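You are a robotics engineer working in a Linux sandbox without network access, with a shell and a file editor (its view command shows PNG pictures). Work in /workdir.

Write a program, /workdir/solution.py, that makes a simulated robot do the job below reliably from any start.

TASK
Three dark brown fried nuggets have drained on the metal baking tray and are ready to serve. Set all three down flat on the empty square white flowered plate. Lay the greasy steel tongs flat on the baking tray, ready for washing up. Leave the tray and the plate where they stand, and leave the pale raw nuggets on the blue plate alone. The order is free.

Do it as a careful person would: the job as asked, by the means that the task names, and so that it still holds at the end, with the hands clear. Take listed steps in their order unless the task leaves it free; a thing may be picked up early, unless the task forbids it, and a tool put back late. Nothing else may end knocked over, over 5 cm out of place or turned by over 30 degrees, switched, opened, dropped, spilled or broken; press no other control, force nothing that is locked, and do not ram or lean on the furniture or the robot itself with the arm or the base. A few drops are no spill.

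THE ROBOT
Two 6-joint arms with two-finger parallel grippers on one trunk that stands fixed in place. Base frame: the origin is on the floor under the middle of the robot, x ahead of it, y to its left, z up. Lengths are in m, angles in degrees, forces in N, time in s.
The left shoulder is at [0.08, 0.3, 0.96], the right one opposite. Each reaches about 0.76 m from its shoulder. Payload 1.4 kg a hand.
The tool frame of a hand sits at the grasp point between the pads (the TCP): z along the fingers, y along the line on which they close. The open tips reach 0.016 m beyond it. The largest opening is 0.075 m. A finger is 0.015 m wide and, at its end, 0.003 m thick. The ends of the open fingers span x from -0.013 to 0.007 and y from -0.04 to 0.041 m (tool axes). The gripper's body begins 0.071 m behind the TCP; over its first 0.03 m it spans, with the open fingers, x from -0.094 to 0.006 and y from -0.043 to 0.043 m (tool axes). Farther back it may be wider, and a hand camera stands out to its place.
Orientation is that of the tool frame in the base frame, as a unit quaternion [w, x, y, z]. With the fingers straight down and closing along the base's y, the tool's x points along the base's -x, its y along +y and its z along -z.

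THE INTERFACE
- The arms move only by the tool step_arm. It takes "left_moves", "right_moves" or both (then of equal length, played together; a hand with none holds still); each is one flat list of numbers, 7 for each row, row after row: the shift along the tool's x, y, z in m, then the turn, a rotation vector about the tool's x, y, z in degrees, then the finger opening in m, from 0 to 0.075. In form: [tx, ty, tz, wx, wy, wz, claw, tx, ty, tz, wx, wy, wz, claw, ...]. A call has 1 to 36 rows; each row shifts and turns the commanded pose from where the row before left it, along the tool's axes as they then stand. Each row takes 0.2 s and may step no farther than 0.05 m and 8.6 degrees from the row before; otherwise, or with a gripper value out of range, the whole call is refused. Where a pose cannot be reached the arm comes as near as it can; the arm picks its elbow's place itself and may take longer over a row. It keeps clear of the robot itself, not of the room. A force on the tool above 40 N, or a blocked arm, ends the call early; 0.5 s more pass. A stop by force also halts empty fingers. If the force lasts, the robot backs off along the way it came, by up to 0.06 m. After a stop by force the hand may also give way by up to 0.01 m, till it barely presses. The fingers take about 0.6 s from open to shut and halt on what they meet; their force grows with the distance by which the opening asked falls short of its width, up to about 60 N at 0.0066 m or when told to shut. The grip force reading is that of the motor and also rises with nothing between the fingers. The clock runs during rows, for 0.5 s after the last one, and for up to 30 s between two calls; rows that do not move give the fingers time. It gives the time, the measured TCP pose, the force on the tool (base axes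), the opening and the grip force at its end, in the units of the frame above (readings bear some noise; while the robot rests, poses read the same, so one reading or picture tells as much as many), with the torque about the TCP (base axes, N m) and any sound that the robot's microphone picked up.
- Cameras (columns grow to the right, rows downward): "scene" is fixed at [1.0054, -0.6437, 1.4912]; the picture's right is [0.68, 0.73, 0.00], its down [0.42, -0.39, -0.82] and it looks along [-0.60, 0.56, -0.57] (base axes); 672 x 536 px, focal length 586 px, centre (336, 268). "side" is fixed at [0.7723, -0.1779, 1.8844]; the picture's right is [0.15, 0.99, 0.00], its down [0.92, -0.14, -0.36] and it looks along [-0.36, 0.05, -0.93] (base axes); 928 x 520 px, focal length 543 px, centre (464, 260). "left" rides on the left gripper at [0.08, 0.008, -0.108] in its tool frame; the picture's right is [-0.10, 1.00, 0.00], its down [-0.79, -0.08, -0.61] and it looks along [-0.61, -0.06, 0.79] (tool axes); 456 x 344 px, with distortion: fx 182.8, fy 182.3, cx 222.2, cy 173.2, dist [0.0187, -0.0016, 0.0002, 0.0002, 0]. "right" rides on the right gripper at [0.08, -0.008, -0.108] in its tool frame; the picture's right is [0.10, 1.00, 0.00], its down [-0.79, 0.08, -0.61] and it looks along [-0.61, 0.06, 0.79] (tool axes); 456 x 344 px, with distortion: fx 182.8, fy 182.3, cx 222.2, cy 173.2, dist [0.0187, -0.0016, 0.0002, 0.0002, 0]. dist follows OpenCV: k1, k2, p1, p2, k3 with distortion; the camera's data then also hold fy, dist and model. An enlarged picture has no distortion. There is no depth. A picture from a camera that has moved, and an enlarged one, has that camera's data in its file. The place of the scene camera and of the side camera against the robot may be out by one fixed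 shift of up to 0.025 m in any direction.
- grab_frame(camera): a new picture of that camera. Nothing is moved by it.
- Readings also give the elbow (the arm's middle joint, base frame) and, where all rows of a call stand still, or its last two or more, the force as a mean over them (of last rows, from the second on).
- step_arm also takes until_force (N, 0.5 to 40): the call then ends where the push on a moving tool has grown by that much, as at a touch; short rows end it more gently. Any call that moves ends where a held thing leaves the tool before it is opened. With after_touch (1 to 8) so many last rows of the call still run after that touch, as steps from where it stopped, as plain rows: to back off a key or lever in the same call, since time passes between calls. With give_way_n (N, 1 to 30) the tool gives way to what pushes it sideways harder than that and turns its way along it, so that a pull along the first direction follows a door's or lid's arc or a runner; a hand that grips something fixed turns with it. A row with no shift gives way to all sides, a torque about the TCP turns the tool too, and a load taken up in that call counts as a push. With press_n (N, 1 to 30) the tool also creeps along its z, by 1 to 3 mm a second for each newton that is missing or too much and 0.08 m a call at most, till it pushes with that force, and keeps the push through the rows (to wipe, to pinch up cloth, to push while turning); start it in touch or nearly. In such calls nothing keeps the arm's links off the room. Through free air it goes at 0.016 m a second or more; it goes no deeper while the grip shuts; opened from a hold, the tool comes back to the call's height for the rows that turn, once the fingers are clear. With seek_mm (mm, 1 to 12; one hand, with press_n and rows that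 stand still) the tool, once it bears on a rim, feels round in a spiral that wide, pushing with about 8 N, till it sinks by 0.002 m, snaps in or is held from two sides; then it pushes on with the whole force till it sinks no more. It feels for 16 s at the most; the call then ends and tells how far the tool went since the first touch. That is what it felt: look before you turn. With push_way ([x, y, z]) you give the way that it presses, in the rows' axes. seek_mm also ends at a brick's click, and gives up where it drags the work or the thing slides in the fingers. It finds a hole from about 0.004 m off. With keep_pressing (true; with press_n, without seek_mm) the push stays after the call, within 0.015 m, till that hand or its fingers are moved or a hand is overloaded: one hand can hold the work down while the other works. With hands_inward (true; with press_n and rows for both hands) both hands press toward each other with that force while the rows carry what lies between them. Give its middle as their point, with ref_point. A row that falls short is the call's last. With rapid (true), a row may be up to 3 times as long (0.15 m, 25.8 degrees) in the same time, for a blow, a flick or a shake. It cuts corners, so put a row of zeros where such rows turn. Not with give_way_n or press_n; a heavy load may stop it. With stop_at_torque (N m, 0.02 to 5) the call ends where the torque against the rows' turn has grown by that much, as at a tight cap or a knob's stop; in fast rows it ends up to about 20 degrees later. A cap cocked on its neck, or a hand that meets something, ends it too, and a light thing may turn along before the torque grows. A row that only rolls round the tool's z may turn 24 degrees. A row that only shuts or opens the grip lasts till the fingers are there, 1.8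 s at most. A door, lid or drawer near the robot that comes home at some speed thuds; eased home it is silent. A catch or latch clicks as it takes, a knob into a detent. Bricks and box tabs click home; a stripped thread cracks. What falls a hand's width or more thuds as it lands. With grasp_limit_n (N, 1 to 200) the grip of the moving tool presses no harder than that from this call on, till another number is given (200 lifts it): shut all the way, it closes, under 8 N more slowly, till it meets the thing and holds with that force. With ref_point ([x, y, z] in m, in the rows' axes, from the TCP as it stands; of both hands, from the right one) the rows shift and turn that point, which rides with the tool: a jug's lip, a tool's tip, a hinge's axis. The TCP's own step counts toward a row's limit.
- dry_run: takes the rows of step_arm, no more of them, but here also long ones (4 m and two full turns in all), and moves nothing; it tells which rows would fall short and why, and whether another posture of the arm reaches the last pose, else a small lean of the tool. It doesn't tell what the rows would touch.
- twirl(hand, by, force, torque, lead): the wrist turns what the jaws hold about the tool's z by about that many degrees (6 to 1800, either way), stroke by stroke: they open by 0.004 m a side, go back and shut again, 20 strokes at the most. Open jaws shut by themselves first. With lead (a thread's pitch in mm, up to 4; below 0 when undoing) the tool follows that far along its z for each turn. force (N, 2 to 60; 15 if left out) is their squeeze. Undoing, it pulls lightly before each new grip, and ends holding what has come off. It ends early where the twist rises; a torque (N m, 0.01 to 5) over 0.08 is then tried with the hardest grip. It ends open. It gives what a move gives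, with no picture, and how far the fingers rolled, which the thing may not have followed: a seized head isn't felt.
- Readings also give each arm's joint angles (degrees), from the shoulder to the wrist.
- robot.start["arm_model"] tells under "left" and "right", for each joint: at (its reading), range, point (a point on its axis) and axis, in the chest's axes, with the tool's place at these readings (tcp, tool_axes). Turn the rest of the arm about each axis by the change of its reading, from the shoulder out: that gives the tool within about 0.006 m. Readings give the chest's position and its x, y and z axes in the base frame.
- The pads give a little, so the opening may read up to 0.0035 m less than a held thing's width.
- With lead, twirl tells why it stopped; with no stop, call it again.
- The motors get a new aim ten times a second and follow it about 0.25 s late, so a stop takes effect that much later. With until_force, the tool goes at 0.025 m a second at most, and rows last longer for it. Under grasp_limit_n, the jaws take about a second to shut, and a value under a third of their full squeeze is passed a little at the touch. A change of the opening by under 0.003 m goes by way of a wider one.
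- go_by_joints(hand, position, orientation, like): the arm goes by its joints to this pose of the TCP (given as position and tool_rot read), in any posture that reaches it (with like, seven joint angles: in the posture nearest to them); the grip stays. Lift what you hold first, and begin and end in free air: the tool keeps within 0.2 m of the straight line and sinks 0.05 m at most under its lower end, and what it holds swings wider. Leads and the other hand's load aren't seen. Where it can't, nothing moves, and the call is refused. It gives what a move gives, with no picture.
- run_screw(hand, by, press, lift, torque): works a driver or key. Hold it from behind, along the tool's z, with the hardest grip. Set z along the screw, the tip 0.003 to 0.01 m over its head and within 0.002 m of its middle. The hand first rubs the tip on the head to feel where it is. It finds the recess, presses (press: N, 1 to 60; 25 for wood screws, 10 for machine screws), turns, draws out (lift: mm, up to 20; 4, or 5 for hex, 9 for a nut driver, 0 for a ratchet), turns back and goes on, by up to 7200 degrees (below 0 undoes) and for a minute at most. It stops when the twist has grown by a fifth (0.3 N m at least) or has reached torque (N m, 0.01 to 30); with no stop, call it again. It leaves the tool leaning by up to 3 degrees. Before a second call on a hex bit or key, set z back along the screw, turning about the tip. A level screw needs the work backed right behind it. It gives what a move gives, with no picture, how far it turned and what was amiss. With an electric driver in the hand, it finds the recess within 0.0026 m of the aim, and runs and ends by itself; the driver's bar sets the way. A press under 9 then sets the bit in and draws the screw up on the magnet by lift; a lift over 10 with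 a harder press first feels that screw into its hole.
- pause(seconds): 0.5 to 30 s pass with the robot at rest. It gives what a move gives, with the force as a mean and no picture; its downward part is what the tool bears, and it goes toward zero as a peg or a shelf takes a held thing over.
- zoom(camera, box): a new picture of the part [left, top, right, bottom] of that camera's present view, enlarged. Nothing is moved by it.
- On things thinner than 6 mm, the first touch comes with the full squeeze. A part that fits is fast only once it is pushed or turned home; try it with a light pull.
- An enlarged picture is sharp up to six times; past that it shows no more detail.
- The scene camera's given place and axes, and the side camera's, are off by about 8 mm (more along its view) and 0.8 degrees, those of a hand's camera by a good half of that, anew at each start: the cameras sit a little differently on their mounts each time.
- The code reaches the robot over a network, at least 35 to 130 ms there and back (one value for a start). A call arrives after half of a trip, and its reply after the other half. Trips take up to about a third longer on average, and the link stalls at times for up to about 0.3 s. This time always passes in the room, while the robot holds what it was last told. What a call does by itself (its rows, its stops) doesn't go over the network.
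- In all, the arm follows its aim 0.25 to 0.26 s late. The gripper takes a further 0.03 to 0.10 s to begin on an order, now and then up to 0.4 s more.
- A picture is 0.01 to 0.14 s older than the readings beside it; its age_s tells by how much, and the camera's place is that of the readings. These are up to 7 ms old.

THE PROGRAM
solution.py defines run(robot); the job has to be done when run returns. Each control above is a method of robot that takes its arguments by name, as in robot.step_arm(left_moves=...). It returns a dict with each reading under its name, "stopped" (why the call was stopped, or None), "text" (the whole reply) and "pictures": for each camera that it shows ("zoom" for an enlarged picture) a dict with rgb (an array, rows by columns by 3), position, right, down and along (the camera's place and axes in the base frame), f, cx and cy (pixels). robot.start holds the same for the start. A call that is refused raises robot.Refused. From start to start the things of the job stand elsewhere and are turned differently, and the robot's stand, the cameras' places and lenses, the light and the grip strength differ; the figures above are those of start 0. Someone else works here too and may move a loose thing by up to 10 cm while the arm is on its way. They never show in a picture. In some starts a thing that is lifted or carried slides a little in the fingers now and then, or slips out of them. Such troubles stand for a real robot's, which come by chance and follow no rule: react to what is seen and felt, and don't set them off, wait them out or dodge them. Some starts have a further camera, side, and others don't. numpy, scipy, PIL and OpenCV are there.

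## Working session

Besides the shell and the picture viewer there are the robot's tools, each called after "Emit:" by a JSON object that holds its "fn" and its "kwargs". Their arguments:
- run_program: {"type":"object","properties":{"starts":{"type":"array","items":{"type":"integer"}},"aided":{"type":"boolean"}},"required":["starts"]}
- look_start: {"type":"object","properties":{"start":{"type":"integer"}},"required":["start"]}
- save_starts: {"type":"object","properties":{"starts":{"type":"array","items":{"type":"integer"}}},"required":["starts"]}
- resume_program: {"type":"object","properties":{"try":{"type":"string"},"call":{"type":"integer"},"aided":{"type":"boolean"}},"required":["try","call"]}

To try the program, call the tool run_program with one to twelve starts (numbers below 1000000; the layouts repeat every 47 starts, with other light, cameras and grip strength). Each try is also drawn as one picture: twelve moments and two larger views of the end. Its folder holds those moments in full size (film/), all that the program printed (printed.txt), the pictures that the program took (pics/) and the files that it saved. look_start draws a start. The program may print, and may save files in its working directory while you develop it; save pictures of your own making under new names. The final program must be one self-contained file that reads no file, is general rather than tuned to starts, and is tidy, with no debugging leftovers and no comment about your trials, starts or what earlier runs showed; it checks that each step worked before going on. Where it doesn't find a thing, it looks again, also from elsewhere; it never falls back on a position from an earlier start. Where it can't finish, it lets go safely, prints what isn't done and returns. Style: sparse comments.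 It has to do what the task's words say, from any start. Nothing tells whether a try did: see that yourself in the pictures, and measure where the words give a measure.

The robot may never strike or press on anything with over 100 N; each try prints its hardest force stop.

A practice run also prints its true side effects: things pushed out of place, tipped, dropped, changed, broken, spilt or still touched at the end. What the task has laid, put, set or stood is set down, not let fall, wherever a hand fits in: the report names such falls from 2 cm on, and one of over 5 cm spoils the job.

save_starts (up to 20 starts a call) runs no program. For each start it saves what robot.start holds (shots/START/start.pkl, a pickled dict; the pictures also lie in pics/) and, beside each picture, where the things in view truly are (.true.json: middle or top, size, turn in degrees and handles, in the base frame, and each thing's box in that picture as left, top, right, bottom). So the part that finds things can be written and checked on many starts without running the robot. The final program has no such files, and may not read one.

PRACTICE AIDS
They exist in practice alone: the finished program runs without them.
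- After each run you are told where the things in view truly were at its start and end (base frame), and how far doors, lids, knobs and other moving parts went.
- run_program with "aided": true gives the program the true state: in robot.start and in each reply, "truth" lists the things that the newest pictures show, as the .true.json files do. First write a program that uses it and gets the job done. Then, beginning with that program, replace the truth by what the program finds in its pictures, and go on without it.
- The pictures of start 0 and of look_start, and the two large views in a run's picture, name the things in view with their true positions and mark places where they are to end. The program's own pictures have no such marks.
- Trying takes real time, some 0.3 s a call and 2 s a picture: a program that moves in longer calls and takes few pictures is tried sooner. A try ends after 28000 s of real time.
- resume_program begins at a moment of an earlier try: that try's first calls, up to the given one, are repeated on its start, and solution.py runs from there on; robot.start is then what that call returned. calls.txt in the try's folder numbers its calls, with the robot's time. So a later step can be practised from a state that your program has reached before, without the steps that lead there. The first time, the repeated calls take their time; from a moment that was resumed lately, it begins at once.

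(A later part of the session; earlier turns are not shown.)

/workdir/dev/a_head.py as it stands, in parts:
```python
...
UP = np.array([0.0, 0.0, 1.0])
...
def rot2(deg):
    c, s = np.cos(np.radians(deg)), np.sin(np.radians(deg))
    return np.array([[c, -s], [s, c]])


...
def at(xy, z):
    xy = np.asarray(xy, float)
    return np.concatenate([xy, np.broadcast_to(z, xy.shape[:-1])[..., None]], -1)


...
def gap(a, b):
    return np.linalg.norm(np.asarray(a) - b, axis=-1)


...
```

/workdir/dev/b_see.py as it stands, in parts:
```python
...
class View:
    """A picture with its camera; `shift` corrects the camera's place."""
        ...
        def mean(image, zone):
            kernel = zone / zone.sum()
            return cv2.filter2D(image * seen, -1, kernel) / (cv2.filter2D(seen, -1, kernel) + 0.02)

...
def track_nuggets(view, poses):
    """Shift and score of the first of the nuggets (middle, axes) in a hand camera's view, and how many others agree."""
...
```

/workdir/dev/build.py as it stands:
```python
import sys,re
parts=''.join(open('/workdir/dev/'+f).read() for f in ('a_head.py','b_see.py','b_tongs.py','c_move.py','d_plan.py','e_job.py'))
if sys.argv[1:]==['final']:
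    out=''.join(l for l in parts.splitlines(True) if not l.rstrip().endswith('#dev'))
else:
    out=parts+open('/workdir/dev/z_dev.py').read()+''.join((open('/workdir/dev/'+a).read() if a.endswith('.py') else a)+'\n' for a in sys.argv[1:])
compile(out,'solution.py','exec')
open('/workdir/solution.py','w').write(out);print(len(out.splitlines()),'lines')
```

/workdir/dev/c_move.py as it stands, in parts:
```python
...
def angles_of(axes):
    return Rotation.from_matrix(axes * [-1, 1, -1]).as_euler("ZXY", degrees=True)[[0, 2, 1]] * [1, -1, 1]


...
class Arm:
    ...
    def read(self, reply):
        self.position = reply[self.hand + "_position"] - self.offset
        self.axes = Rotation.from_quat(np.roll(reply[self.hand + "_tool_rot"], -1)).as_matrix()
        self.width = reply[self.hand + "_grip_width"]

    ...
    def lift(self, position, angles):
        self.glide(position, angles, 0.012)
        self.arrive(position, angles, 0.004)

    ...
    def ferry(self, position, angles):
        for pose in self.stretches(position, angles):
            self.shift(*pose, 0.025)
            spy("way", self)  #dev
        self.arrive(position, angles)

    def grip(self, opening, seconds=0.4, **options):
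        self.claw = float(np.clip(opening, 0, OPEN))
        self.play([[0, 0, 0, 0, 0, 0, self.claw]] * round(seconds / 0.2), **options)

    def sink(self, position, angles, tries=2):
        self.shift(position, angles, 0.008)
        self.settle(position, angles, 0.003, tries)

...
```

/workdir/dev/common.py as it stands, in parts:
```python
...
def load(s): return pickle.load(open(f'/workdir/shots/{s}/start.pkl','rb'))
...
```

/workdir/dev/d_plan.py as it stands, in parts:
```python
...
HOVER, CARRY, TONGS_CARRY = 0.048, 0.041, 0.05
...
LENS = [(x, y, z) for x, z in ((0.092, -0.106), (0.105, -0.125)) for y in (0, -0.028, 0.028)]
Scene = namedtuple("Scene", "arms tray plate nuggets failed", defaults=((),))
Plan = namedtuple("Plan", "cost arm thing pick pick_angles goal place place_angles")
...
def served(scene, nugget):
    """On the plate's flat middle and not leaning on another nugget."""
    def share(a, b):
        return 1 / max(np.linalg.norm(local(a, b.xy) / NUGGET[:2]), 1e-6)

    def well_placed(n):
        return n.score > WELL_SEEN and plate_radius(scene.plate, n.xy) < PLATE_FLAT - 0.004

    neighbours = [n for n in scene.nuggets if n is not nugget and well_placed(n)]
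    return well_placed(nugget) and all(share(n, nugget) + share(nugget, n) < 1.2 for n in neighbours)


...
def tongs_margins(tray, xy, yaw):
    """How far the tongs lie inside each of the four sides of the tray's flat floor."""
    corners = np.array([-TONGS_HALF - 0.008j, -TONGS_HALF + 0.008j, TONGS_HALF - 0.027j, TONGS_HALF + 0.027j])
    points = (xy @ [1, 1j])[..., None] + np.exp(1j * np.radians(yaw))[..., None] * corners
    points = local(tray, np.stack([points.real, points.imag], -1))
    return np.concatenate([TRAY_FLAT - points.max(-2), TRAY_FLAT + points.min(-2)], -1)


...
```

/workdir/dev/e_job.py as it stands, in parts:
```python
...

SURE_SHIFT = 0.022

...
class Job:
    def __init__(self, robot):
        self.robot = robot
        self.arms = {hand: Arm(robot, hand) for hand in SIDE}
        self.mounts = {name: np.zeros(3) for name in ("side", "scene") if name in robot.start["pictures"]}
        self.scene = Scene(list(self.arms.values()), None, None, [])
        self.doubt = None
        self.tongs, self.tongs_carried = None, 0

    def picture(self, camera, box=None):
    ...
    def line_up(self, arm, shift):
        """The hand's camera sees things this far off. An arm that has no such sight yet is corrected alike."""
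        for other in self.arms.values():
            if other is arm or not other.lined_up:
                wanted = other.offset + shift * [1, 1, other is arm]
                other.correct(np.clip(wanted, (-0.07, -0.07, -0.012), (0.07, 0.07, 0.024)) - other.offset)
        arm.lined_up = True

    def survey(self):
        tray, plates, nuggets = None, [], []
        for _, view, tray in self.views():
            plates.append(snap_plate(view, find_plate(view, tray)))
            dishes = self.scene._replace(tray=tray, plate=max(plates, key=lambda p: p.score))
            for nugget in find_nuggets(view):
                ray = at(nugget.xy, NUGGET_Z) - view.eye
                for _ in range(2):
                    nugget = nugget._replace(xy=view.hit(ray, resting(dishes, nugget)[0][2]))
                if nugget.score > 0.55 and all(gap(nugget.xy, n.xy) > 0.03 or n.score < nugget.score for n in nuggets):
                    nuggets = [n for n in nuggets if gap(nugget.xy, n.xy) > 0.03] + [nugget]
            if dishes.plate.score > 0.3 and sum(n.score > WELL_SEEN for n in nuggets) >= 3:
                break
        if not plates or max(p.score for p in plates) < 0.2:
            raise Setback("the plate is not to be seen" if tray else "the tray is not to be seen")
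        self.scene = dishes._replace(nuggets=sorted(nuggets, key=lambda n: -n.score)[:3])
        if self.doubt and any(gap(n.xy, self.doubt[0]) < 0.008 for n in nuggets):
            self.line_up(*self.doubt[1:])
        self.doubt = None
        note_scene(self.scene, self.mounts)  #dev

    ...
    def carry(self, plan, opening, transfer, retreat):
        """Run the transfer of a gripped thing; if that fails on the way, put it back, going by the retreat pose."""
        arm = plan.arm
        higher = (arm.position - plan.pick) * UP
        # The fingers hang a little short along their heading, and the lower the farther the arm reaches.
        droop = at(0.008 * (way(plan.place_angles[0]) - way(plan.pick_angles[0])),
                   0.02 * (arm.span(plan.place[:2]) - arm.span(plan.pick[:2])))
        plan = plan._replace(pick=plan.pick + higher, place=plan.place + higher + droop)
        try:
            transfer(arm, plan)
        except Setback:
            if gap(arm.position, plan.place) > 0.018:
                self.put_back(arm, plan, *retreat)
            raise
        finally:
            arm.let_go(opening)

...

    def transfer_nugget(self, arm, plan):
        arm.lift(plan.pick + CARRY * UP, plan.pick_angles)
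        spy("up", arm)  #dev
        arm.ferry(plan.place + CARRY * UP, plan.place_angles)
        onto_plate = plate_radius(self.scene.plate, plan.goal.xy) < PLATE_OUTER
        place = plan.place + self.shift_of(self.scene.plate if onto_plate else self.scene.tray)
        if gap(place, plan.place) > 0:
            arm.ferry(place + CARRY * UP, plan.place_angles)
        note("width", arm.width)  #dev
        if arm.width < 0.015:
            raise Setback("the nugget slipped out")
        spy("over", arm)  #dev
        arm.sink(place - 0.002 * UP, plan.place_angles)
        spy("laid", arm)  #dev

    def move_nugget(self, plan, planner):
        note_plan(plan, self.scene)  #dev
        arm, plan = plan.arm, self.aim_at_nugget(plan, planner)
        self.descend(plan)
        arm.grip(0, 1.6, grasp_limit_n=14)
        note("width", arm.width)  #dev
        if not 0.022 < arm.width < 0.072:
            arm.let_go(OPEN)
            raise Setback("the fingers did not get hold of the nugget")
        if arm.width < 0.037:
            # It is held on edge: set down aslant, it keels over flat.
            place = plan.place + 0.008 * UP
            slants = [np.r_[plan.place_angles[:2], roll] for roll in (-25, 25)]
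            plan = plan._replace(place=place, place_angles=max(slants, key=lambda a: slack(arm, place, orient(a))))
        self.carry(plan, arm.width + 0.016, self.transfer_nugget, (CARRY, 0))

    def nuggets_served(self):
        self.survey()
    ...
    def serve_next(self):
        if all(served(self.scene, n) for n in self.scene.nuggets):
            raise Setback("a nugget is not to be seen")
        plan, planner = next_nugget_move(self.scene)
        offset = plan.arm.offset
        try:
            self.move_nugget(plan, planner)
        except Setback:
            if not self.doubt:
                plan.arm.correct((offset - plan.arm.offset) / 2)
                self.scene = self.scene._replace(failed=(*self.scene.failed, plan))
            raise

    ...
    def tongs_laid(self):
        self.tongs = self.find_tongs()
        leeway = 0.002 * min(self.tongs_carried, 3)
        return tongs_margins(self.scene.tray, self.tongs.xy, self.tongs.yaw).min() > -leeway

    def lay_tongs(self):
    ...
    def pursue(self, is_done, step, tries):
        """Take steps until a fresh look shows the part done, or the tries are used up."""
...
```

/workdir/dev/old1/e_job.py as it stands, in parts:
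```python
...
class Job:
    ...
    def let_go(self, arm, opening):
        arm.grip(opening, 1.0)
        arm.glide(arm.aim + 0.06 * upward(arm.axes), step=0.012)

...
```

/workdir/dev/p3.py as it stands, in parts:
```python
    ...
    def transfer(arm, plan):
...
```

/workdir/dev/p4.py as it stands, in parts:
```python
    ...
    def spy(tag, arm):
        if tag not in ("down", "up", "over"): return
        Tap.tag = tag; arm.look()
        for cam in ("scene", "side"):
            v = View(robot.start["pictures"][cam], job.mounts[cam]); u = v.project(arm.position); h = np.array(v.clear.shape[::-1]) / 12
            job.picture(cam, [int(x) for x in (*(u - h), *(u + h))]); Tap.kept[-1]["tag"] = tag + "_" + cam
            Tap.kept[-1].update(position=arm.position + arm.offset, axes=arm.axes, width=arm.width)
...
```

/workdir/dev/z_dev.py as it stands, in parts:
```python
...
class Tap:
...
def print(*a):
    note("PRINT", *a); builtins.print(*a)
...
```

View /workdir/view/a.png

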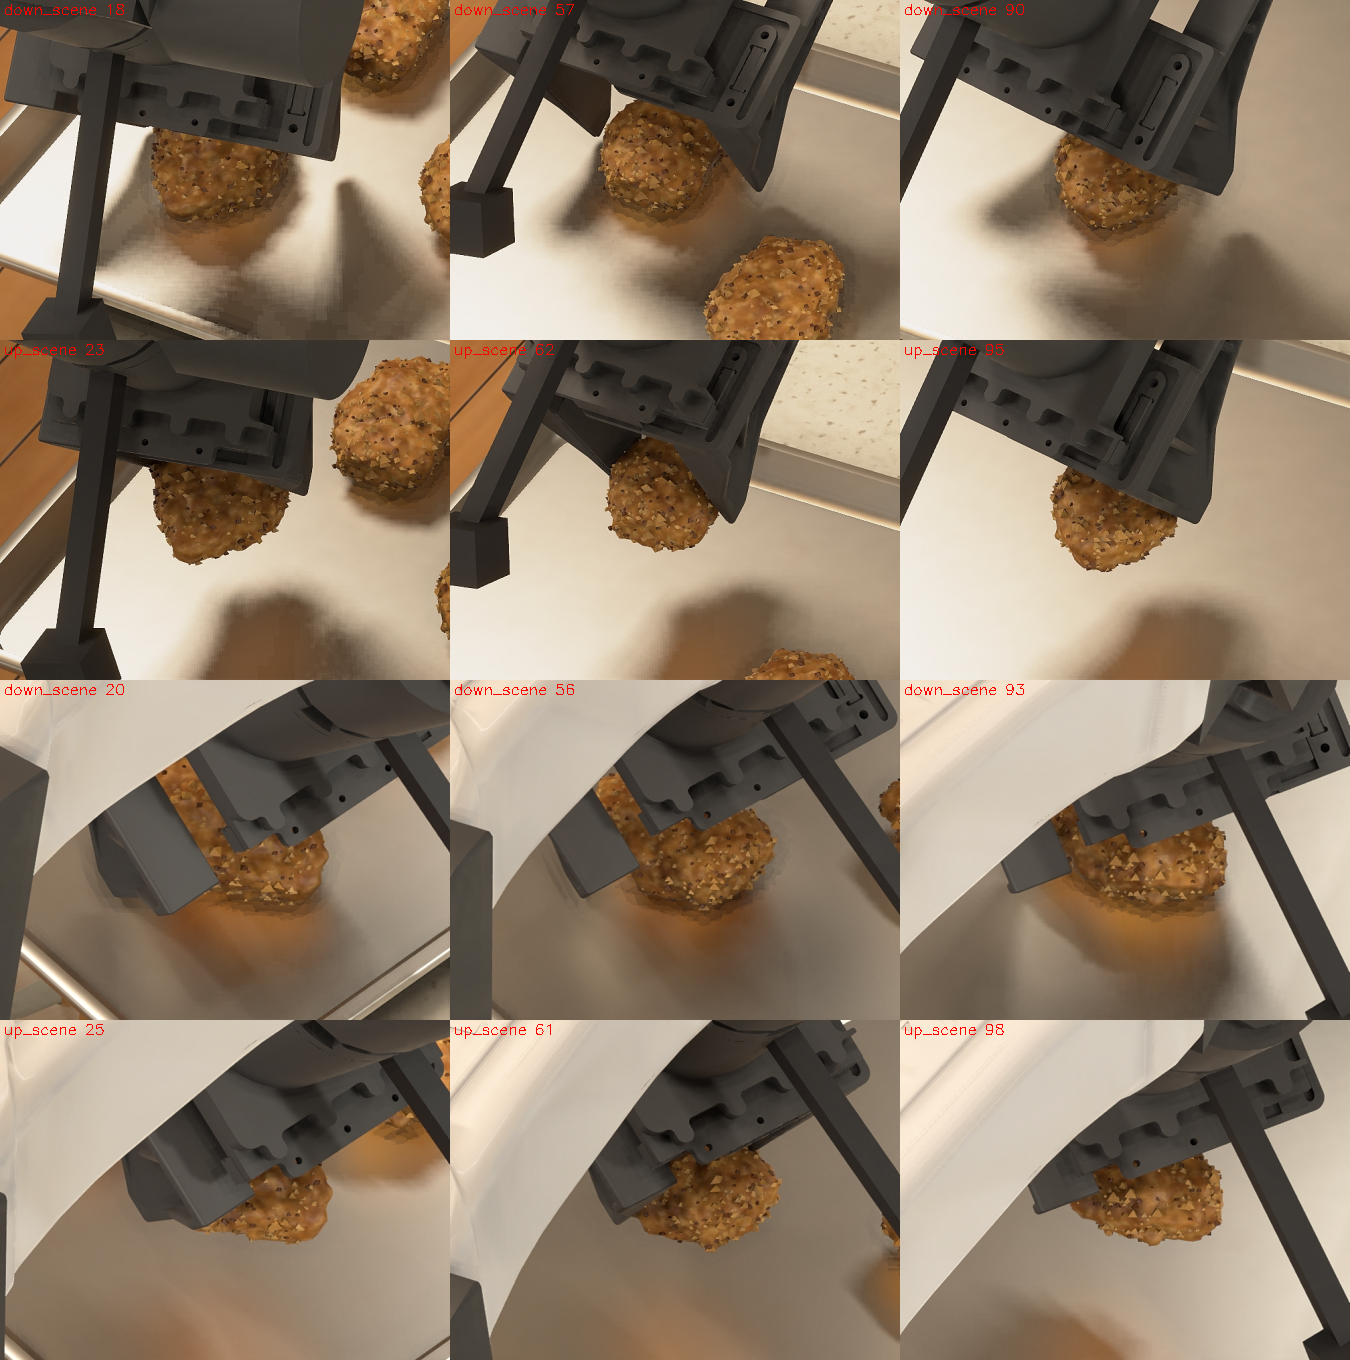

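```bash
cd /workdir/dev; cat > t25.py <<'EOF'
import pickle,glob,os,sys,numpy as np,cv2
exec(''.join(open(f).read() for f in ('a_head.py','b_see.py','b_tongs.py','c_move.py')))
np.set_printoptions(precision=1,suppress=True,linewidth=200)
def mk(k):
    v=View(k['pic'],k['shift']);v.clear=k['clear'];return v
A=[]
for d in sorted(sum([glob.glob(f'/workdir/runs/{g}') for g in os.environ['R'].split()],[])):
    if not os.path.exists(d+'/kept.pkl'): continue
    K=pickle.load(open(d+'/kept.pkl','rb'))
    for i,k in enumerate(K):
        if k['tag']!='down' or k['width']<.07 or not k['truth'] or K[i-1].get('hand')!=k['hand']: continue
        N=[t for t in k['truth'] if t['name']=='fried chicken nugget']
        N.sort(key=lambda t:gap(t['centre'],k['position']))
        if not N or gap(N[0]['centre'],k['position'])>.035 or N[0]['tilt']>10: continue
        poses=[(np.array(t['centre']),Rotation.from_euler('z',t['yaw'],degrees=True).as_matrix()) for t in N]
        P=[];M=0;b=0;ang=angles_of(k['axes'])
        for kk in (K[i-1],k):
            v=mk(kk);s,sc,_=track_nuggets(v,poses);p=poses[0][0]+s;P.append(p);u=(p-v.eye)/gap(p,v.eye);Q=np.eye(3)-np.outer(u,u);M=M+Q;b=b+Q@p
        if sc<.8: continue
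        P.append(np.linalg.solve(M,b))
        hv=[np.r_[(p-k['position'])[:2]@rot2(ang[0]),(p-k['position'])[2]]*1000 for p in P]
        A.append(np.r_[hv[0],hv[1],hv[2]])
        print(d[14:].ljust(16),ang.round(),(ang-angles_of(K[i-1]['axes'])),'hover',hv[0],'down',hv[1],'tri',hv[2])
A=np.array(A);print(len(A),A.mean(0),A.std(0))
EOF
R="017_* 025_* 027_* 028_*" python3 t25.py | tail -32
```

```text
017_start4       [89. 40. -0.] [ 0.2  0.7 -0.1] hover [ 0.2  1.  -5.8] down [-9.8  6.2 -4.7] tri [-1.   4.  -6.1]
017_start4       [78. 37. -5.] [-0.1  1.2 -0.5] hover [ 1.5 -0.1 -4. ] down [-5.1  3.6 -4.6] tri [ 5.9  1.9 -7.5]
017_start4       [66. 41. -8.] [-0.2  0.5  0.2] hover [ 3.  -0.4 -4.8] down [-0.6  0.2 -7.5] tri [ 12.6  -0.2 -10.6]
017_start5       [95. 41. -4.] [0.2 0.8 0.1] hover [ 4.2 -0.5 -5.9] down [-0.6  1.7 -3.4] tri [ 0.1  0.6 -3.4]
017_start5       [79. 41. -1.] [-0.1  0.5 -1. ] hover [ 2.9  0.7 -2.7] down [ 2.1  2.2 -3.6] tri [ 5.6  1.6 -4.4]
017_start5       [66. 41. -8.] [-0.   0.8 -0.1] hover [ 1.7  0.6 -5.8] down [-0.5  0.5 -6.9] tri [ 6.2  0.4 -8.9]
017_start6       [89. 41. -4.] [-0.1  0.8 -0.8] hover [ 2.2  0.4 -7.2] down [-3.3 -3.6 -8.5] tri [ 11.2  -1.5 -12.9]
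017_start6       [74. 41. -9.] [-0.1  1.1 -0.5] hover [  2.7   2.1 -11.3] down [ -2.4  -2.2 -10.6] tri [  7.1  -0.1 -13.9]
017_start8       [90. 41. -1.] [-0.3  1.  -0.9] hover [ 2.6  0.6 -8.8] down [-10.7  -3.9  -4.9] tri [ 0.4 -1.4 -7.5]
017_start8       [84. 41. -0.] [-0.2  1.3 -0.4] hover [ 4.3 -0.7 -6.7] down [ 2.4 -3.2 -6.6] tri [ 5.2 -1.8 -7.2]
017_start8       [79. 41. -8.] [-0.1  0.7  0.5] hover [  1.7  -1.1 -12. ] down [ -1.4  -5.2 -12.3] tri [  6.7  -3.  -14.9]
025_start86      [82. 44. -7.] [0.2 0.3 0.5] hover [ 3.4 -1.7 -5.8] down [-2.6 -0.2 -3.8] tri [ 0.6 -0.8 -4.3]
025_start86      [69. 45. -1.] [-0.   1.1 -0.4] hover [ 2.1  1.2 -3. ] down [-3.7  0.  -0.8] tri [-0.9  0.6 -1.3]
025_start974     [91. 41. -0.] [ 0.1  0.4 -0.2] hover [ 3.4 -0.6 -3. ] down [ 0.5  0.7 -1. ] tri [ 0.   0.  -0.9]
025_start974     [85. 37. -5.] [-0.1  0.9 -0.4] hover [ 2.1  1.2 -4.3] down [-2.2  2.6 -3.5] tri [ 2.7  1.9 -4.9]
025_start974     [64. 41. -8.] [-0.1  0.4 -0.2] hover [ 4.6  0.5 -6.8] down [ 4.2  2.9 -6.3] tri [ 2.4  1.8 -5.6]
027_start1069    [83. 29. -4.] [-0.3  0.9 -0.6] hover [ 2.2 -0.5 -3. ] down [ 0.7  0.5 -4.6] tri [ 7.1  0.2 -7.8]
027_start1069    [71. 40. -9.] [-0.5  0.4 -0.7] hover [ 3.8 -0.2 -7.4] down [-0.8 -2.  -7.2] tri [ 7.7 -1.  -9.9]
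027_start38      [82. 44. -8.] [-0.3  0.1 -0.4] hover [ 1.2  0.3 -2.1] down [-10.9   4.5  -2.3] tri [ 4.6  2.7 -4.8]
027_start38      [76. 44. -4.] [-0.1  0.4 -0.3] hover [3.7 0.1 0.6] down [-4.9  1.5 -1.6] tri [12.5  0.8 -4.4]
027_start38      [ 57.  44. -12.] [-0.4  0.7 -0.3] hover [ 3.4  1.2 -4.8] down [-3.4  2.1 -6.9] tri [11.1  1.3 -9.6]
027_start40      [85. 28. -4.] [-0.   0.4 -0.1] hover [ 3.1 -0.8 -3. ] down [-0.4 -0.5 -5.1] tri [ 12.7  -0.1 -11.3]
027_start40      [ 81.  41. -12.] [-0.1  0.9  0.1] hover [ 2.3 -0.8 -9.5] down [ -0.2  -0.6 -10.8] tri [  7.1  -0.7 -12.8]
027_start5       [100.  41.  -5.] [-0.4  0.3 -0.4] hover [ 4.4 -0.6 -8.3] down [-1.2 -0.4 -4.2] tri [-3.  -0.6 -3.6]
027_start5       [86. 36. -4.] [-0.1  0.9 -0.5] hover [ 3.2 -0.9 -5.4] down [ 1.1  1.5 -4.9] tri [ 2.8  0.4 -5.3]
027_start5       [72. 41. -8.] [-0.4  0.9 -0.4] hover [ 3.   0.  -7.2] down [-1.1 -0.5 -6.7] tri [ 5.3 -0.3 -8.7]
028_start1069    [83. 28. -4.] [-0.2  0.6 -0. ] hover [ 1.7  0.5 -2. ] down [ 0.5  1.6 -4.6] tri [ 8.2  1.2 -8.4]
028_start1069    [72. 40. -9.] [-0.   0.5 -0.6] hover [ 3.  -1.2 -7.2] down [-1.5 -2.5 -7.1] tri [ 6.9 -1.8 -9.8]
028_start5       [93. 41.  0.] [0.  0.5 0.2] hover [ 0.5 -1.5 -3.4] down [-2.3  0.  -2.4] tri [-0.1 -0.7 -3. ]
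028_start5       [87. 37. -4.] [ 0.5  0.8 -0.7] hover [ 1.9  0.  -4. ] down [-1.5  0.4 -4.4] tri [ 5.9  0.3 -6.9]
028_start5       [73. 41. -8.] [ 0.1  0.6 -0.1] hover [ 1.  -1.5 -6.8] down [ 0.3  0.  -7.2] tri [ 1.3 -0.8 -7.3]
37 [ 2.6 -0.1 -5.2 -1.9  0.2 -5.2  5.3  0.1 -7.2] [1.1 0.9 2.7 3.2 2.3 2.8 4.5 1.4 3.7]
```

```bash
cd /workdir/dev; cat > t26.py <<'EOF'
import glob,re,collections
C=collections.Counter();S=[]
for f in sorted(glob.glob('/workdir/runs/*/log.txt')):
    plan=None;w=None;n=0
    for l in open(f):
        if m:=re.search(r'PLAN (\w+) (\S+) pick \[(.*?)\] \[(.*?)\] skew (\S+).*grip at (\S+)',l): plan=([float(x) for x in m[4].split()],int(m[5]));w=None
        elif (m:=re.search(r'\] width (\S+)',l)) and plan and w is None:
            w=float(m[1])
            if w>.03: C[abs(round(plan[0][2]))]+=1;n+=1
        elif 'STOPPED' in l and 'left the tool' in l or 'slipped out' in l: print(f[14:-8],'carry',n,plan,w,l[:60].strip())
print(sorted(C.items()))
EOF
python3 t26.py
```

```text
012_start12 carry 3 ([14.35, 40.0, 0.0], 0) 0.048 [72 139s]   STOPPED stopped in row 7 (right hand): the held
013_start85 carry 2 ([55.383, 44.0, -12.0], -40) None [65 121s]   STOPPED stopped in row 8 (right hand): the held
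013_start86 carry 3 ([-61.449, 48.0, 24.0], 24) None [111 204s]   STOPPED stopped in row 1 (left hand): the held
014_start38 carry 2 ([75.737, 44.0, -4.0], -16) 0.051 [54 90s]   STOPPED stopped in row 5 (right hand): the held t
014_start86 carry 3 ([-45.063, 48.0, 16.0], 40) None [111 186s]   STOPPED stopped in row 1 (left hand): the held
014_start86 carry 3 ([-57.136, 48.0, 20.0], 8) None [127 217s]   STOPPED stopped in row 3 (left hand): the held
014_start86 carry 4 ([-46.155, 48.0, 28.0], -8) 0.042 [162 290s]   STOPPED stopped in row 4 (left hand): the held
018_start590 carry 4 ([64.883, 32.0, 0.0], -8) 0.044 [131 214s]   STOPPED stopped in row 6 (right hand): the held
019_start1265 carry 3 ([72.042, 40.0, -12.0], -24) 0.048 [81 142s]   STOPPED stopped in row 5 (right hand): the held
027_start1069 carry 3 ([71.697, 40.0, -8.0], -24) 0.049 [108 138s]   STOPPED stopped in row 3 (right hand): the held
027_start38 carry 3 ([56.873, 44.0, -12.0], -40) 0.052 [110 138s]   STOPPED stopped in row 3 (right hand): the held
028_start1069 carry 3 ([71.883, 40.0, -8.0], -24) 0.049 [100 137s]   STOPPED stopped in row 3 (right hand): the held
[(0, 66), (4, 74), (8, 49), (12, 15), (16, 2), (28, 1)]
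```

```bash
cd /workdir/dev; cat > p5.py <<'EOF'
def PROBE(robot):
    job = Job(robot)
    job.pursue(job.nuggets_served, job.serve_next, 3)
EOF
sed -i 's/arm.grip(0, 1.6, grasp_limit_n=14)/arm.grip(0, 1.6, grasp_limit_n=NUGGET_GRIP)/; s/^SURE_SHIFT = 0.022/SURE_SHIFT = 0.022\nNUGGET_GRIP = 14/' e_job.py; python3 build.py SPY=True p5.py NUGGET_GRIP=32
```

```text
1458 lines
```

Emit:
{"fn": "run_program", "kwargs": {"starts": [1069,38,1265], "aided": true}}

```text
start 1069: the program ran to its end; ended at 151 s after 119 calls; force stops 0; side effects: none; picture: runs/029_start1069/film.png
truly, at the start (base frame, m): fried chicken nugget middle [0.49, -0.18, 0.934], turned -90.0 degrees; nugget plate top [0.605, -0.41, 0.919], turned -90.0 degrees; fried chicken nugget middle [0.51, -0.08, 0.933], turned -90.0 degrees; fried chicken nugget middle [0.59, -0.15, 0.933], turned -90.0 degrees; tongs middle [0.778, 0.173, 0.928], turned 179.0 degrees; baking sheet top [0.6, -0.13, 0.918], turned 0.0 degrees; tea towel middle [0.599, 0.41, 0.917]; square flowered plate middle [0.605, -0.41, 0.929], turned -90.0 degrees; baking tray middle [0.6, -0.13, 0.923], turned 0.0 degrees; kitchen scale tare button middle [0.769, 0.275, 0.933], slid to -0.0 (shut 0.0, open 0.002); left cupboard door middle [0.522, 0.145, 0.513], turned to 0.0 degrees (shut 0.0, open 108.0); right cupboard door middle [0.522, -0.311, 0.513], turned to 0.0 degrees (shut 0.0, open 108.0)
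truly, at the end (base frame, m): fried chicken nugget middle [0.628, -0.447, 0.935], turned -179.0 degrees; nugget plate top [0.605, -0.41, 0.919], turned -90.0 degrees; fried chicken nugget middle [0.567, -0.397, 0.934], turned -132.0 degrees; fried chicken nugget middle [0.636, -0.363, 0.934], turned -140.0 degrees; tongs middle [0.778, 0.173, 0.928], turned 179.0 degrees; baking sheet top [0.6, -0.13, 0.918], turned 0.0 degrees; square flowered plate middle [0.605, -0.41, 0.929], turned -90.0 degrees; tea towel middle [0.599, 0.41, 0.917]
truly, parts that move: kitchen scale tare button slides from 0 (shut) to 2 (open) mm: -0 at the start, -0 to -0 on the way, -0 at the end; left cupboard door turns from 0 (shut) to 108 (open) degrees: 0 at the start, 0 to 0 on the way, 0 at the end; right cupboard door turns from 0 (shut) to 108 (open) degrees: 0 at the start, 0 to 0 on the way, 0 at the end

start 38: the program ran to its end; ended at 156 s after 128 calls; force stops 0; side effects: none; picture: runs/029_start38/film.png
truly, at the start (base frame, m): fried chicken nugget middle [0.54, -0.18, 0.934], turned -90.0 degrees; nugget plate top [0.655, -0.41, 0.919], turned -90.0 degrees; fried chicken nugget middle [0.56, -0.08, 0.933], turned -90.0 degrees; fried chicken nugget middle [0.64, -0.15, 0.933], turned -90.0 degrees; tongs middle [0.766, 0.139, 0.928], turned 24.0 degrees; baking sheet top [0.65, -0.13, 0.918], turned 0.0 degrees; tea towel middle [0.649, 0.41, 0.917]; square flowered plate middle [0.655, -0.41, 0.929], turned -90.0 degrees; baking tray middle [0.65, -0.13, 0.923], turned 0.0 degrees; kitchen scale tare button middle [0.819, 0.275, 0.933], slid to -0.0 (shut 0.0, open 0.002); left cupboard door middle [0.572, 0.145, 0.513], turned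 to 0.0 degrees (shut 0.0, open 108.0)
truly, at the end (base frame, m): fried chicken nugget middle [0.641, -0.459, 0.935], turned -164.0 degrees; nugget plate top [0.655, -0.409, 0.919], turned -90.0 degrees; fried chicken nugget middle [0.668, -0.354, 0.934], turned -164.0 degrees; fried chicken nugget middle [0.597, -0.384, 0.934], turned -116.0 degrees; tongs middle [0.766, 0.139, 0.928], turned 24.0 degrees; baking sheet top [0.65, -0.13, 0.918], turned 0.0 degrees; tea towel middle [0.649, 0.41, 0.917]; square flowered plate middle [0.655, -0.409, 0.929], turned -90.0 degrees
truly, parts that move: kitchen scale tare button slides from 0 (shut) to 2 (open) mm: -0 at the start, -0 to -0 on the way, -0 at the end; left cupboard door turns from 0 (shut) to 108 (open) degrees: 0 at the start, 0 to 0 on the way, 0 at the end; right cupboard door turns from 0 (shut) to 108 (open) degrees: 0 at the start, 0 to 0 on the way, 0 at the end

start 1265: the program ran to its end; ended at 163 s after 130 calls; force stops 0; side effects: none; picture: runs/029_start1265/film.png
truly, at the start (base frame, m): fried chicken nugget middle [0.49, -0.08, 0.934], turned -90.0 degrees; nugget plate top [0.605, -0.31, 0.919], turned -90.0 degrees; fried chicken nugget middle [0.51, 0.02, 0.933], turned -90.0 degrees; fried chicken nugget middle [0.59, -0.05, 0.933], turned -90.0 degrees; tongs middle [0.642, 0.193, 0.928], turned -178.0 degrees; baking sheet top [0.6, -0.03, 0.918], turned 0.0 degrees; tea towel middle [0.599, 0.51, 0.917]; square flowered plate middle [0.605, -0.31, 0.929], turned -90.0 degrees; kitchen scale tare button middle [0.769, 0.375, 0.933], slid to -0.0 (shut 0.0, open 0.002); baking tray middle [0.6, -0.03, 0.923], turned 0.0 degrees; left cupboard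 door middle [0.522, 0.245, 0.513], turned to 0.0 degrees (shut 0.0, open 108.0); right cupboard door middle [0.522, -0.211, 0.513], turned to 0.0 degrees (shut 0.0, open 108.0)
truly, at the end (base frame, m): fried chicken nugget middle [0.646, -0.347, 0.935], turned -171.0 degrees; nugget plate top [0.605, -0.31, 0.919], turned -90.0 degrees; fried chicken nugget middle [0.624, -0.269, 0.934], turned -134.0 degrees; fried chicken nugget middle [0.553, -0.338, 0.934], turned -97.0 degrees; tongs middle [0.642, 0.193, 0.928], turned -178.0 degrees; baking sheet top [0.6, -0.03, 0.918], turned 0.0 degrees; tea towel middle [0.599, 0.51, 0.917]; square flowered plate middle [0.605, -0.31, 0.929], turned -90.0 degrees
truly, parts that move: kitchen scale tare button slides from 0 (shut) to 2 (open) mm: -0 at the start, -0 to -0 on the way, -0 at the end; left cupboard door turns from 0 (shut) to 108 (open) degrees: 0 at the start, 0 to 0 on the way, 0 at the end; right cupboard door turns from 0 (shut) to 108 (open) degrees: 0 at the start, 0 to 0 on the way, 0 at the end
```

```bash
cd /workdir/dev; R="029_*" python3 sumry.py; for s in 1069 38 1265; do grep "spy \(up\|way\|over\)\|PLAN" ../runs/029_start$s/log.txt | sed 's/.*true - read TCP//; s/.*PLAN.*/--/' | awk '/--/{printf "\n";next}{gsub(/[\[\]]/," ");printf "%s/t%s ",$3,$7}'; done
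```

```text
029_start1069 
   @7 Pr2.1(97,40,-4) s[5,1,-7]0.83 d[4,-12,-2] w45 U56 W49 W56 W58 W64 W57 W57 W58 W57 w44 O57 L18 
   @47 Pr2.0(83,28,-4) s[3,-7,9]0.94 s[1,-5,1]0.94 d[-1,2,-7] w45 U60 W53 W64 W61 W66 W64 W59 W62 w45 O62 L19 
   @87 Pr2.9(71,40,-8) s[0,6,-2]0.96 d[1,-8,-9] w48 U60 W52 W59 W58 W73 W59 W59 still[0,0]0.42/0.56 w47 O59 L18 
   @119 END cpu 15.763
029_start1265 
   @7 Pr1.5(99,36,0) s[21,12,-6]0.87 Pr1.7(91,40,0) s[3,-7,3]0.89 d[-3,-3,1] w46 U58 W49 W58 W61 W68 W67 W63 W64 W57 still[0,0]0.46/0.72 w46 O65 L21 
   @52 Pr2.1(83,40,-4) s[-1,-3,-2]0.96 d[-4,2,-2] w44 U58 W55 W57 W59 W62 W68 W62 W62 still[1,0]0.45/0.71 anew[-10,-268]0.30 w44 O62 L18 
   @90 Pr3.9(72,40,-12) s[2,3,-1]0.94 d[-5,-4,-6] w46 U58 W58 W56 W57 W54 W58 W62 w44 O55 L18 
   @130 END cpu 18.172
029_start38 
   @7 Pr2.9(82,44,-8) s[-5,2,2]0.94 d[-11,-9,-6] w45 U58 W47 W59 W63 W65 W60 W61 W59 w45 O60 L19 
   @44 Pr2.7(76,44,-4) s[-2,-8,3]0.94 s[1,-1,-1]0.94 d[-9,4,-6] w46 U60 W54 W61 W60 W70 W60 W60 W60 w46 O60 L18 
   @88 Pr6.3(57,44,-12) s[-2,0,2]0.91 d[-6,0,-12] w50 U60 W53 W59 W58 W58 W72 w50 O57 L19 
   @128 END cpu 17.267

-2.2/t1 -1.8/t2 -2.6/t1 -2.8/t2 -2.2/t1 -3.8/t2 -3.8/t2 -5.4/t2 -5.9/t2 -5.9/t2 
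-7.1/t0 -6.6/t2 -6.4/t1 -6.1/t0 -5.6/t1 -5.6/t0 -7.6/t0 -5.7/t0 -5.7/t0 
-8.3/t1 -7.3/t7 -7.1/t5 -7.9/t5 -6.5/t4 -6.8/t5 -7.3/t5 -7.3/t5 
-5.6/t0 -6.5/t2 -6.2/t0 -5.6/t1 -5.6/t1 -6.5/t1 -6.6/t1 -6.7/t1 -6.7/t1 
-5.7/t1 -6.1/t1 -7./t1 -5.9/t1 -5.7/t2 -5.7/t2 -5.5/t2 -5.8/t2 -5.8/t2 
-10.5/t2 -10.3/t3 -10.4/t2 -10.9/t2 -10.4/t2 -10.4/t1 -9.6/t2 

0.7/t1 0.7/t2 1.5/t1 2.5/t1 2.9/t0 3.2/t0 3.6/t1 3.5/t1 -2.6/t2 4.8/t2 
-1.6/t1 -1.7/t2 -1.2/t1 -0.7/t1 -0.7/t0 -0.6/t0 -0.5/t1 0./t1 0./t1 
-4.7/t4 -5.2/t4 -4.8/t4 -5.4/t4 -5.4/t4 -5.7/t4 -6./t3 -6.1/t4 
```

```bash
cd /workdir/dev; python3 - <<'EOF'
s=open('e_job.py').read()
s=s.replace("NUGGET_GRIP = 14","NUGGET_GRIP = 30")
s=s.replace('''        self.doubt = None
        self.tongs, self.tongs_carried = None, 0
''','''        self.doubt, self.lost_hold = None, False
        self.tongs, self.tongs_carried = None, 0
''')
s=s.replace('''        self.scene = dishes._replace(nuggets=sorted(nuggets, key=lambda n: -n.score)[:3])
''','''        fallen = [n.xy for n in nuggets if self.lost_hold and all(gap(n.xy, m.xy) > 0.02 for m in dishes.nuggets)]
        self.scene = dishes._replace(nuggets=sorted(nuggets, key=lambda n: -n.score)[:3], fallen=dishes.fallen + fallen)
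''').replace('''        self.doubt = None
        note_scene''','''        self.doubt, self.lost_hold = None, False
        note_scene''').replace("Scene(list(self.arms.values()), None, None, [])","Scene(list(self.arms.values()), None, None, [], [], [])")
a=s.index('        try:\n            transfer(arm, plan)'); b=s.index('    def transfer_nugget')
s=s[:a]+'''        self.lost_hold = False
        try:
            transfer(arm, plan)
        except Setback:
            if gap(arm.position, plan.place) > 0.018:
                arm.grip(0, 1.8)
                self.lost_hold = arm.width < 0.002
                if not self.lost_hold:
                    self.put_back(arm, plan, *retreat)
            raise
        finally:
            arm.let_go(opening)

    def put_back(self, arm, plan, height, nose_up):
        heading, angles = angles_of(arm.axes)[0], plan.pick_angles + [0, nose_up, 0]
        if gap(arm.position[:2], plan.pick[:2]) > 0.01 or abs(heading - angles[0]) > 3:
            arm.lift(at(arm.position[:2], plan.pick[2] + height), np.r_[heading, angles[1:]])
            spy("way", arm)  #dev
            arm.ferry(plan.pick + height * UP, angles)
        arm.sink(plan.pick, plan.pick_angles, 3)
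        spy("laid", arm)  #dev

'''+s[b:]
s=s.replace('''        self.carry(plan, arm.width + 0.016, self.transfer_nugget, (CARRY, 0))
''','''        self.carry(plan, arm.width + 0.016, self.transfer_nugget, (CARRY, 0))
        self.scene = self.scene._replace(fallen=[xy for xy in self.scene.fallen if gap(xy, plan.thing.xy) > 0.025])
''')
s=s.replace("self.scene = self.scene._replace(failed=(*self.scene.failed, plan))","self.scene.failed.append(plan)")
s=s.replace('''        return tongs_margins(self.scene.tray, self.tongs.xy, self.tongs.yaw).min() > -leeway
''','''        return not self.lost_hold and tongs_margins(self.scene.tray, self.tongs.xy, self.tongs.yaw).min() > -leeway
''')
open('e_job.py','w').write(s)
s=open('d_plan.py').read()
s=s.replace('''"arms tray plate nuggets failed", defaults=((),))''','''"arms tray plate nuggets failed fallen")''')
s=s.replace('''    """On the plate's flat middle and not leaning on another nugget."""''','''    """Set down, not fallen, on the plate's flat middle, and not leaning on another nugget."""''')
s=s.replace('''    neighbours = [n for n in scene.nuggets''','''    tries = sum(gap(nugget.xy, plan.thing.xy) < 0.025 for plan in scene.failed)
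    if tries < 3 and any(gap(nugget.xy, xy) < 0.025 for xy in scene.fallen):
        return False
    neighbours = [n for n in scene.nuggets''')
open('d_plan.py','w').write(s)
EOF
cat > p6.py <<'EOF'
def PROBE(robot):
    job = Job(robot)
    job.survey()
    T = robot.start["truth"] if robot.start.get("truth") else Tap.truth
    job.line_up(job.arms["right"], np.array([0.009, -0.009, 0.002]))
    job.scene.fallen.append(np.array([0.609, -0.362]))
    print(job.pursue(job.nuggets_served, job.serve_next, 5))
EOF
cat > p7.py <<'EOF'
_Job = Job
class Job(_Job):
    def __init__(self, robot):
        st = dict(robot.start); P = {}
        for c in ("left", "right", "side", "scene"): P[c] = robot.grab_frame(camera=c)["pictures"][c]
        robot.start["pictures"] = P
        super().__init__(robot)
EOF
python3 build.py SPY=True p6.py p7.py
```

```text
1477 lines
```

Emit:
{"fn": "resume_program", "kwargs": {"try": "027_start1069", "call": 111, "aided": true}}

```text
start 1069: the program ran to its end; ended at 187 s after 33 calls; force stops 0; side effects: none; picture: runs/030_start1069/film.png
truly, at the start (base frame, m): fried chicken nugget middle [0.49, -0.18, 0.934], turned -90.0 degrees; nugget plate top [0.605, -0.41, 0.919], turned -90.0 degrees; fried chicken nugget middle [0.51, -0.08, 0.933], turned -90.0 degrees; fried chicken nugget middle [0.59, -0.15, 0.933], turned -90.0 degrees; tongs middle [0.778, 0.173, 0.928], turned 179.0 degrees; baking sheet top [0.6, -0.13, 0.918], turned 0.0 degrees; tea towel middle [0.599, 0.41, 0.917]; square flowered plate middle [0.605, -0.41, 0.929], turned -90.0 degrees; baking tray middle [0.6, -0.13, 0.923], turned 0.0 degrees; kitchen scale tare button middle [0.769, 0.275, 0.933], slid to -0.0 (shut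 0.0, open 0.002); left cupboard door middle [0.522, 0.145, 0.513], turned to 0.0 degrees (shut 0.0, open 108.0); right cupboard door middle [0.522, -0.311, 0.513], turned to 0.0 degrees (shut 0.0, open 108.0)
truly, at the end (base frame, m): fried chicken nugget middle [0.631, -0.451, 0.935], turned 178.0 degrees; nugget plate top [0.606, -0.41, 0.919], turned -90.0 degrees; fried chicken nugget middle [0.563, -0.402, 0.934], turned -138.0 degrees; fried chicken nugget middle [0.639, -0.363, 0.931], turned -177.0 degrees; tongs middle [0.778, 0.173, 0.928], turned 179.0 degrees; baking sheet top [0.6, -0.13, 0.918], turned 0.0 degrees; square flowered plate middle [0.606, -0.41, 0.929], turned -90.0 degrees; tea towel middle [0.599, 0.41, 0.917]
truly, parts that move: kitchen scale tare button slides from 0 (shut) to 2 (open) mm: -0 at the start, -0 to -0 on the way, -0 at the end; left cupboard door turns from 0 (shut) to 108 (open) degrees: 0 at the start, 0 to 0 on the way, 0 at the end; right cupboard door turns from 0 (shut) to 108 (open) degrees: 0 at the start, 0 to 0 on the way, 0 at the end
True
```

```bash
cd /workdir/dev; python3 build.py; python3 -c "print([s%47 for s in (2018,2066,2114,2154,2174,2233,2298,2310,2369,2423,2484,2524)])"
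```

```text
1460 lines
[44, 45, 46, 39, 12, 24, 42, 7, 19, 26, 40, 33]
```

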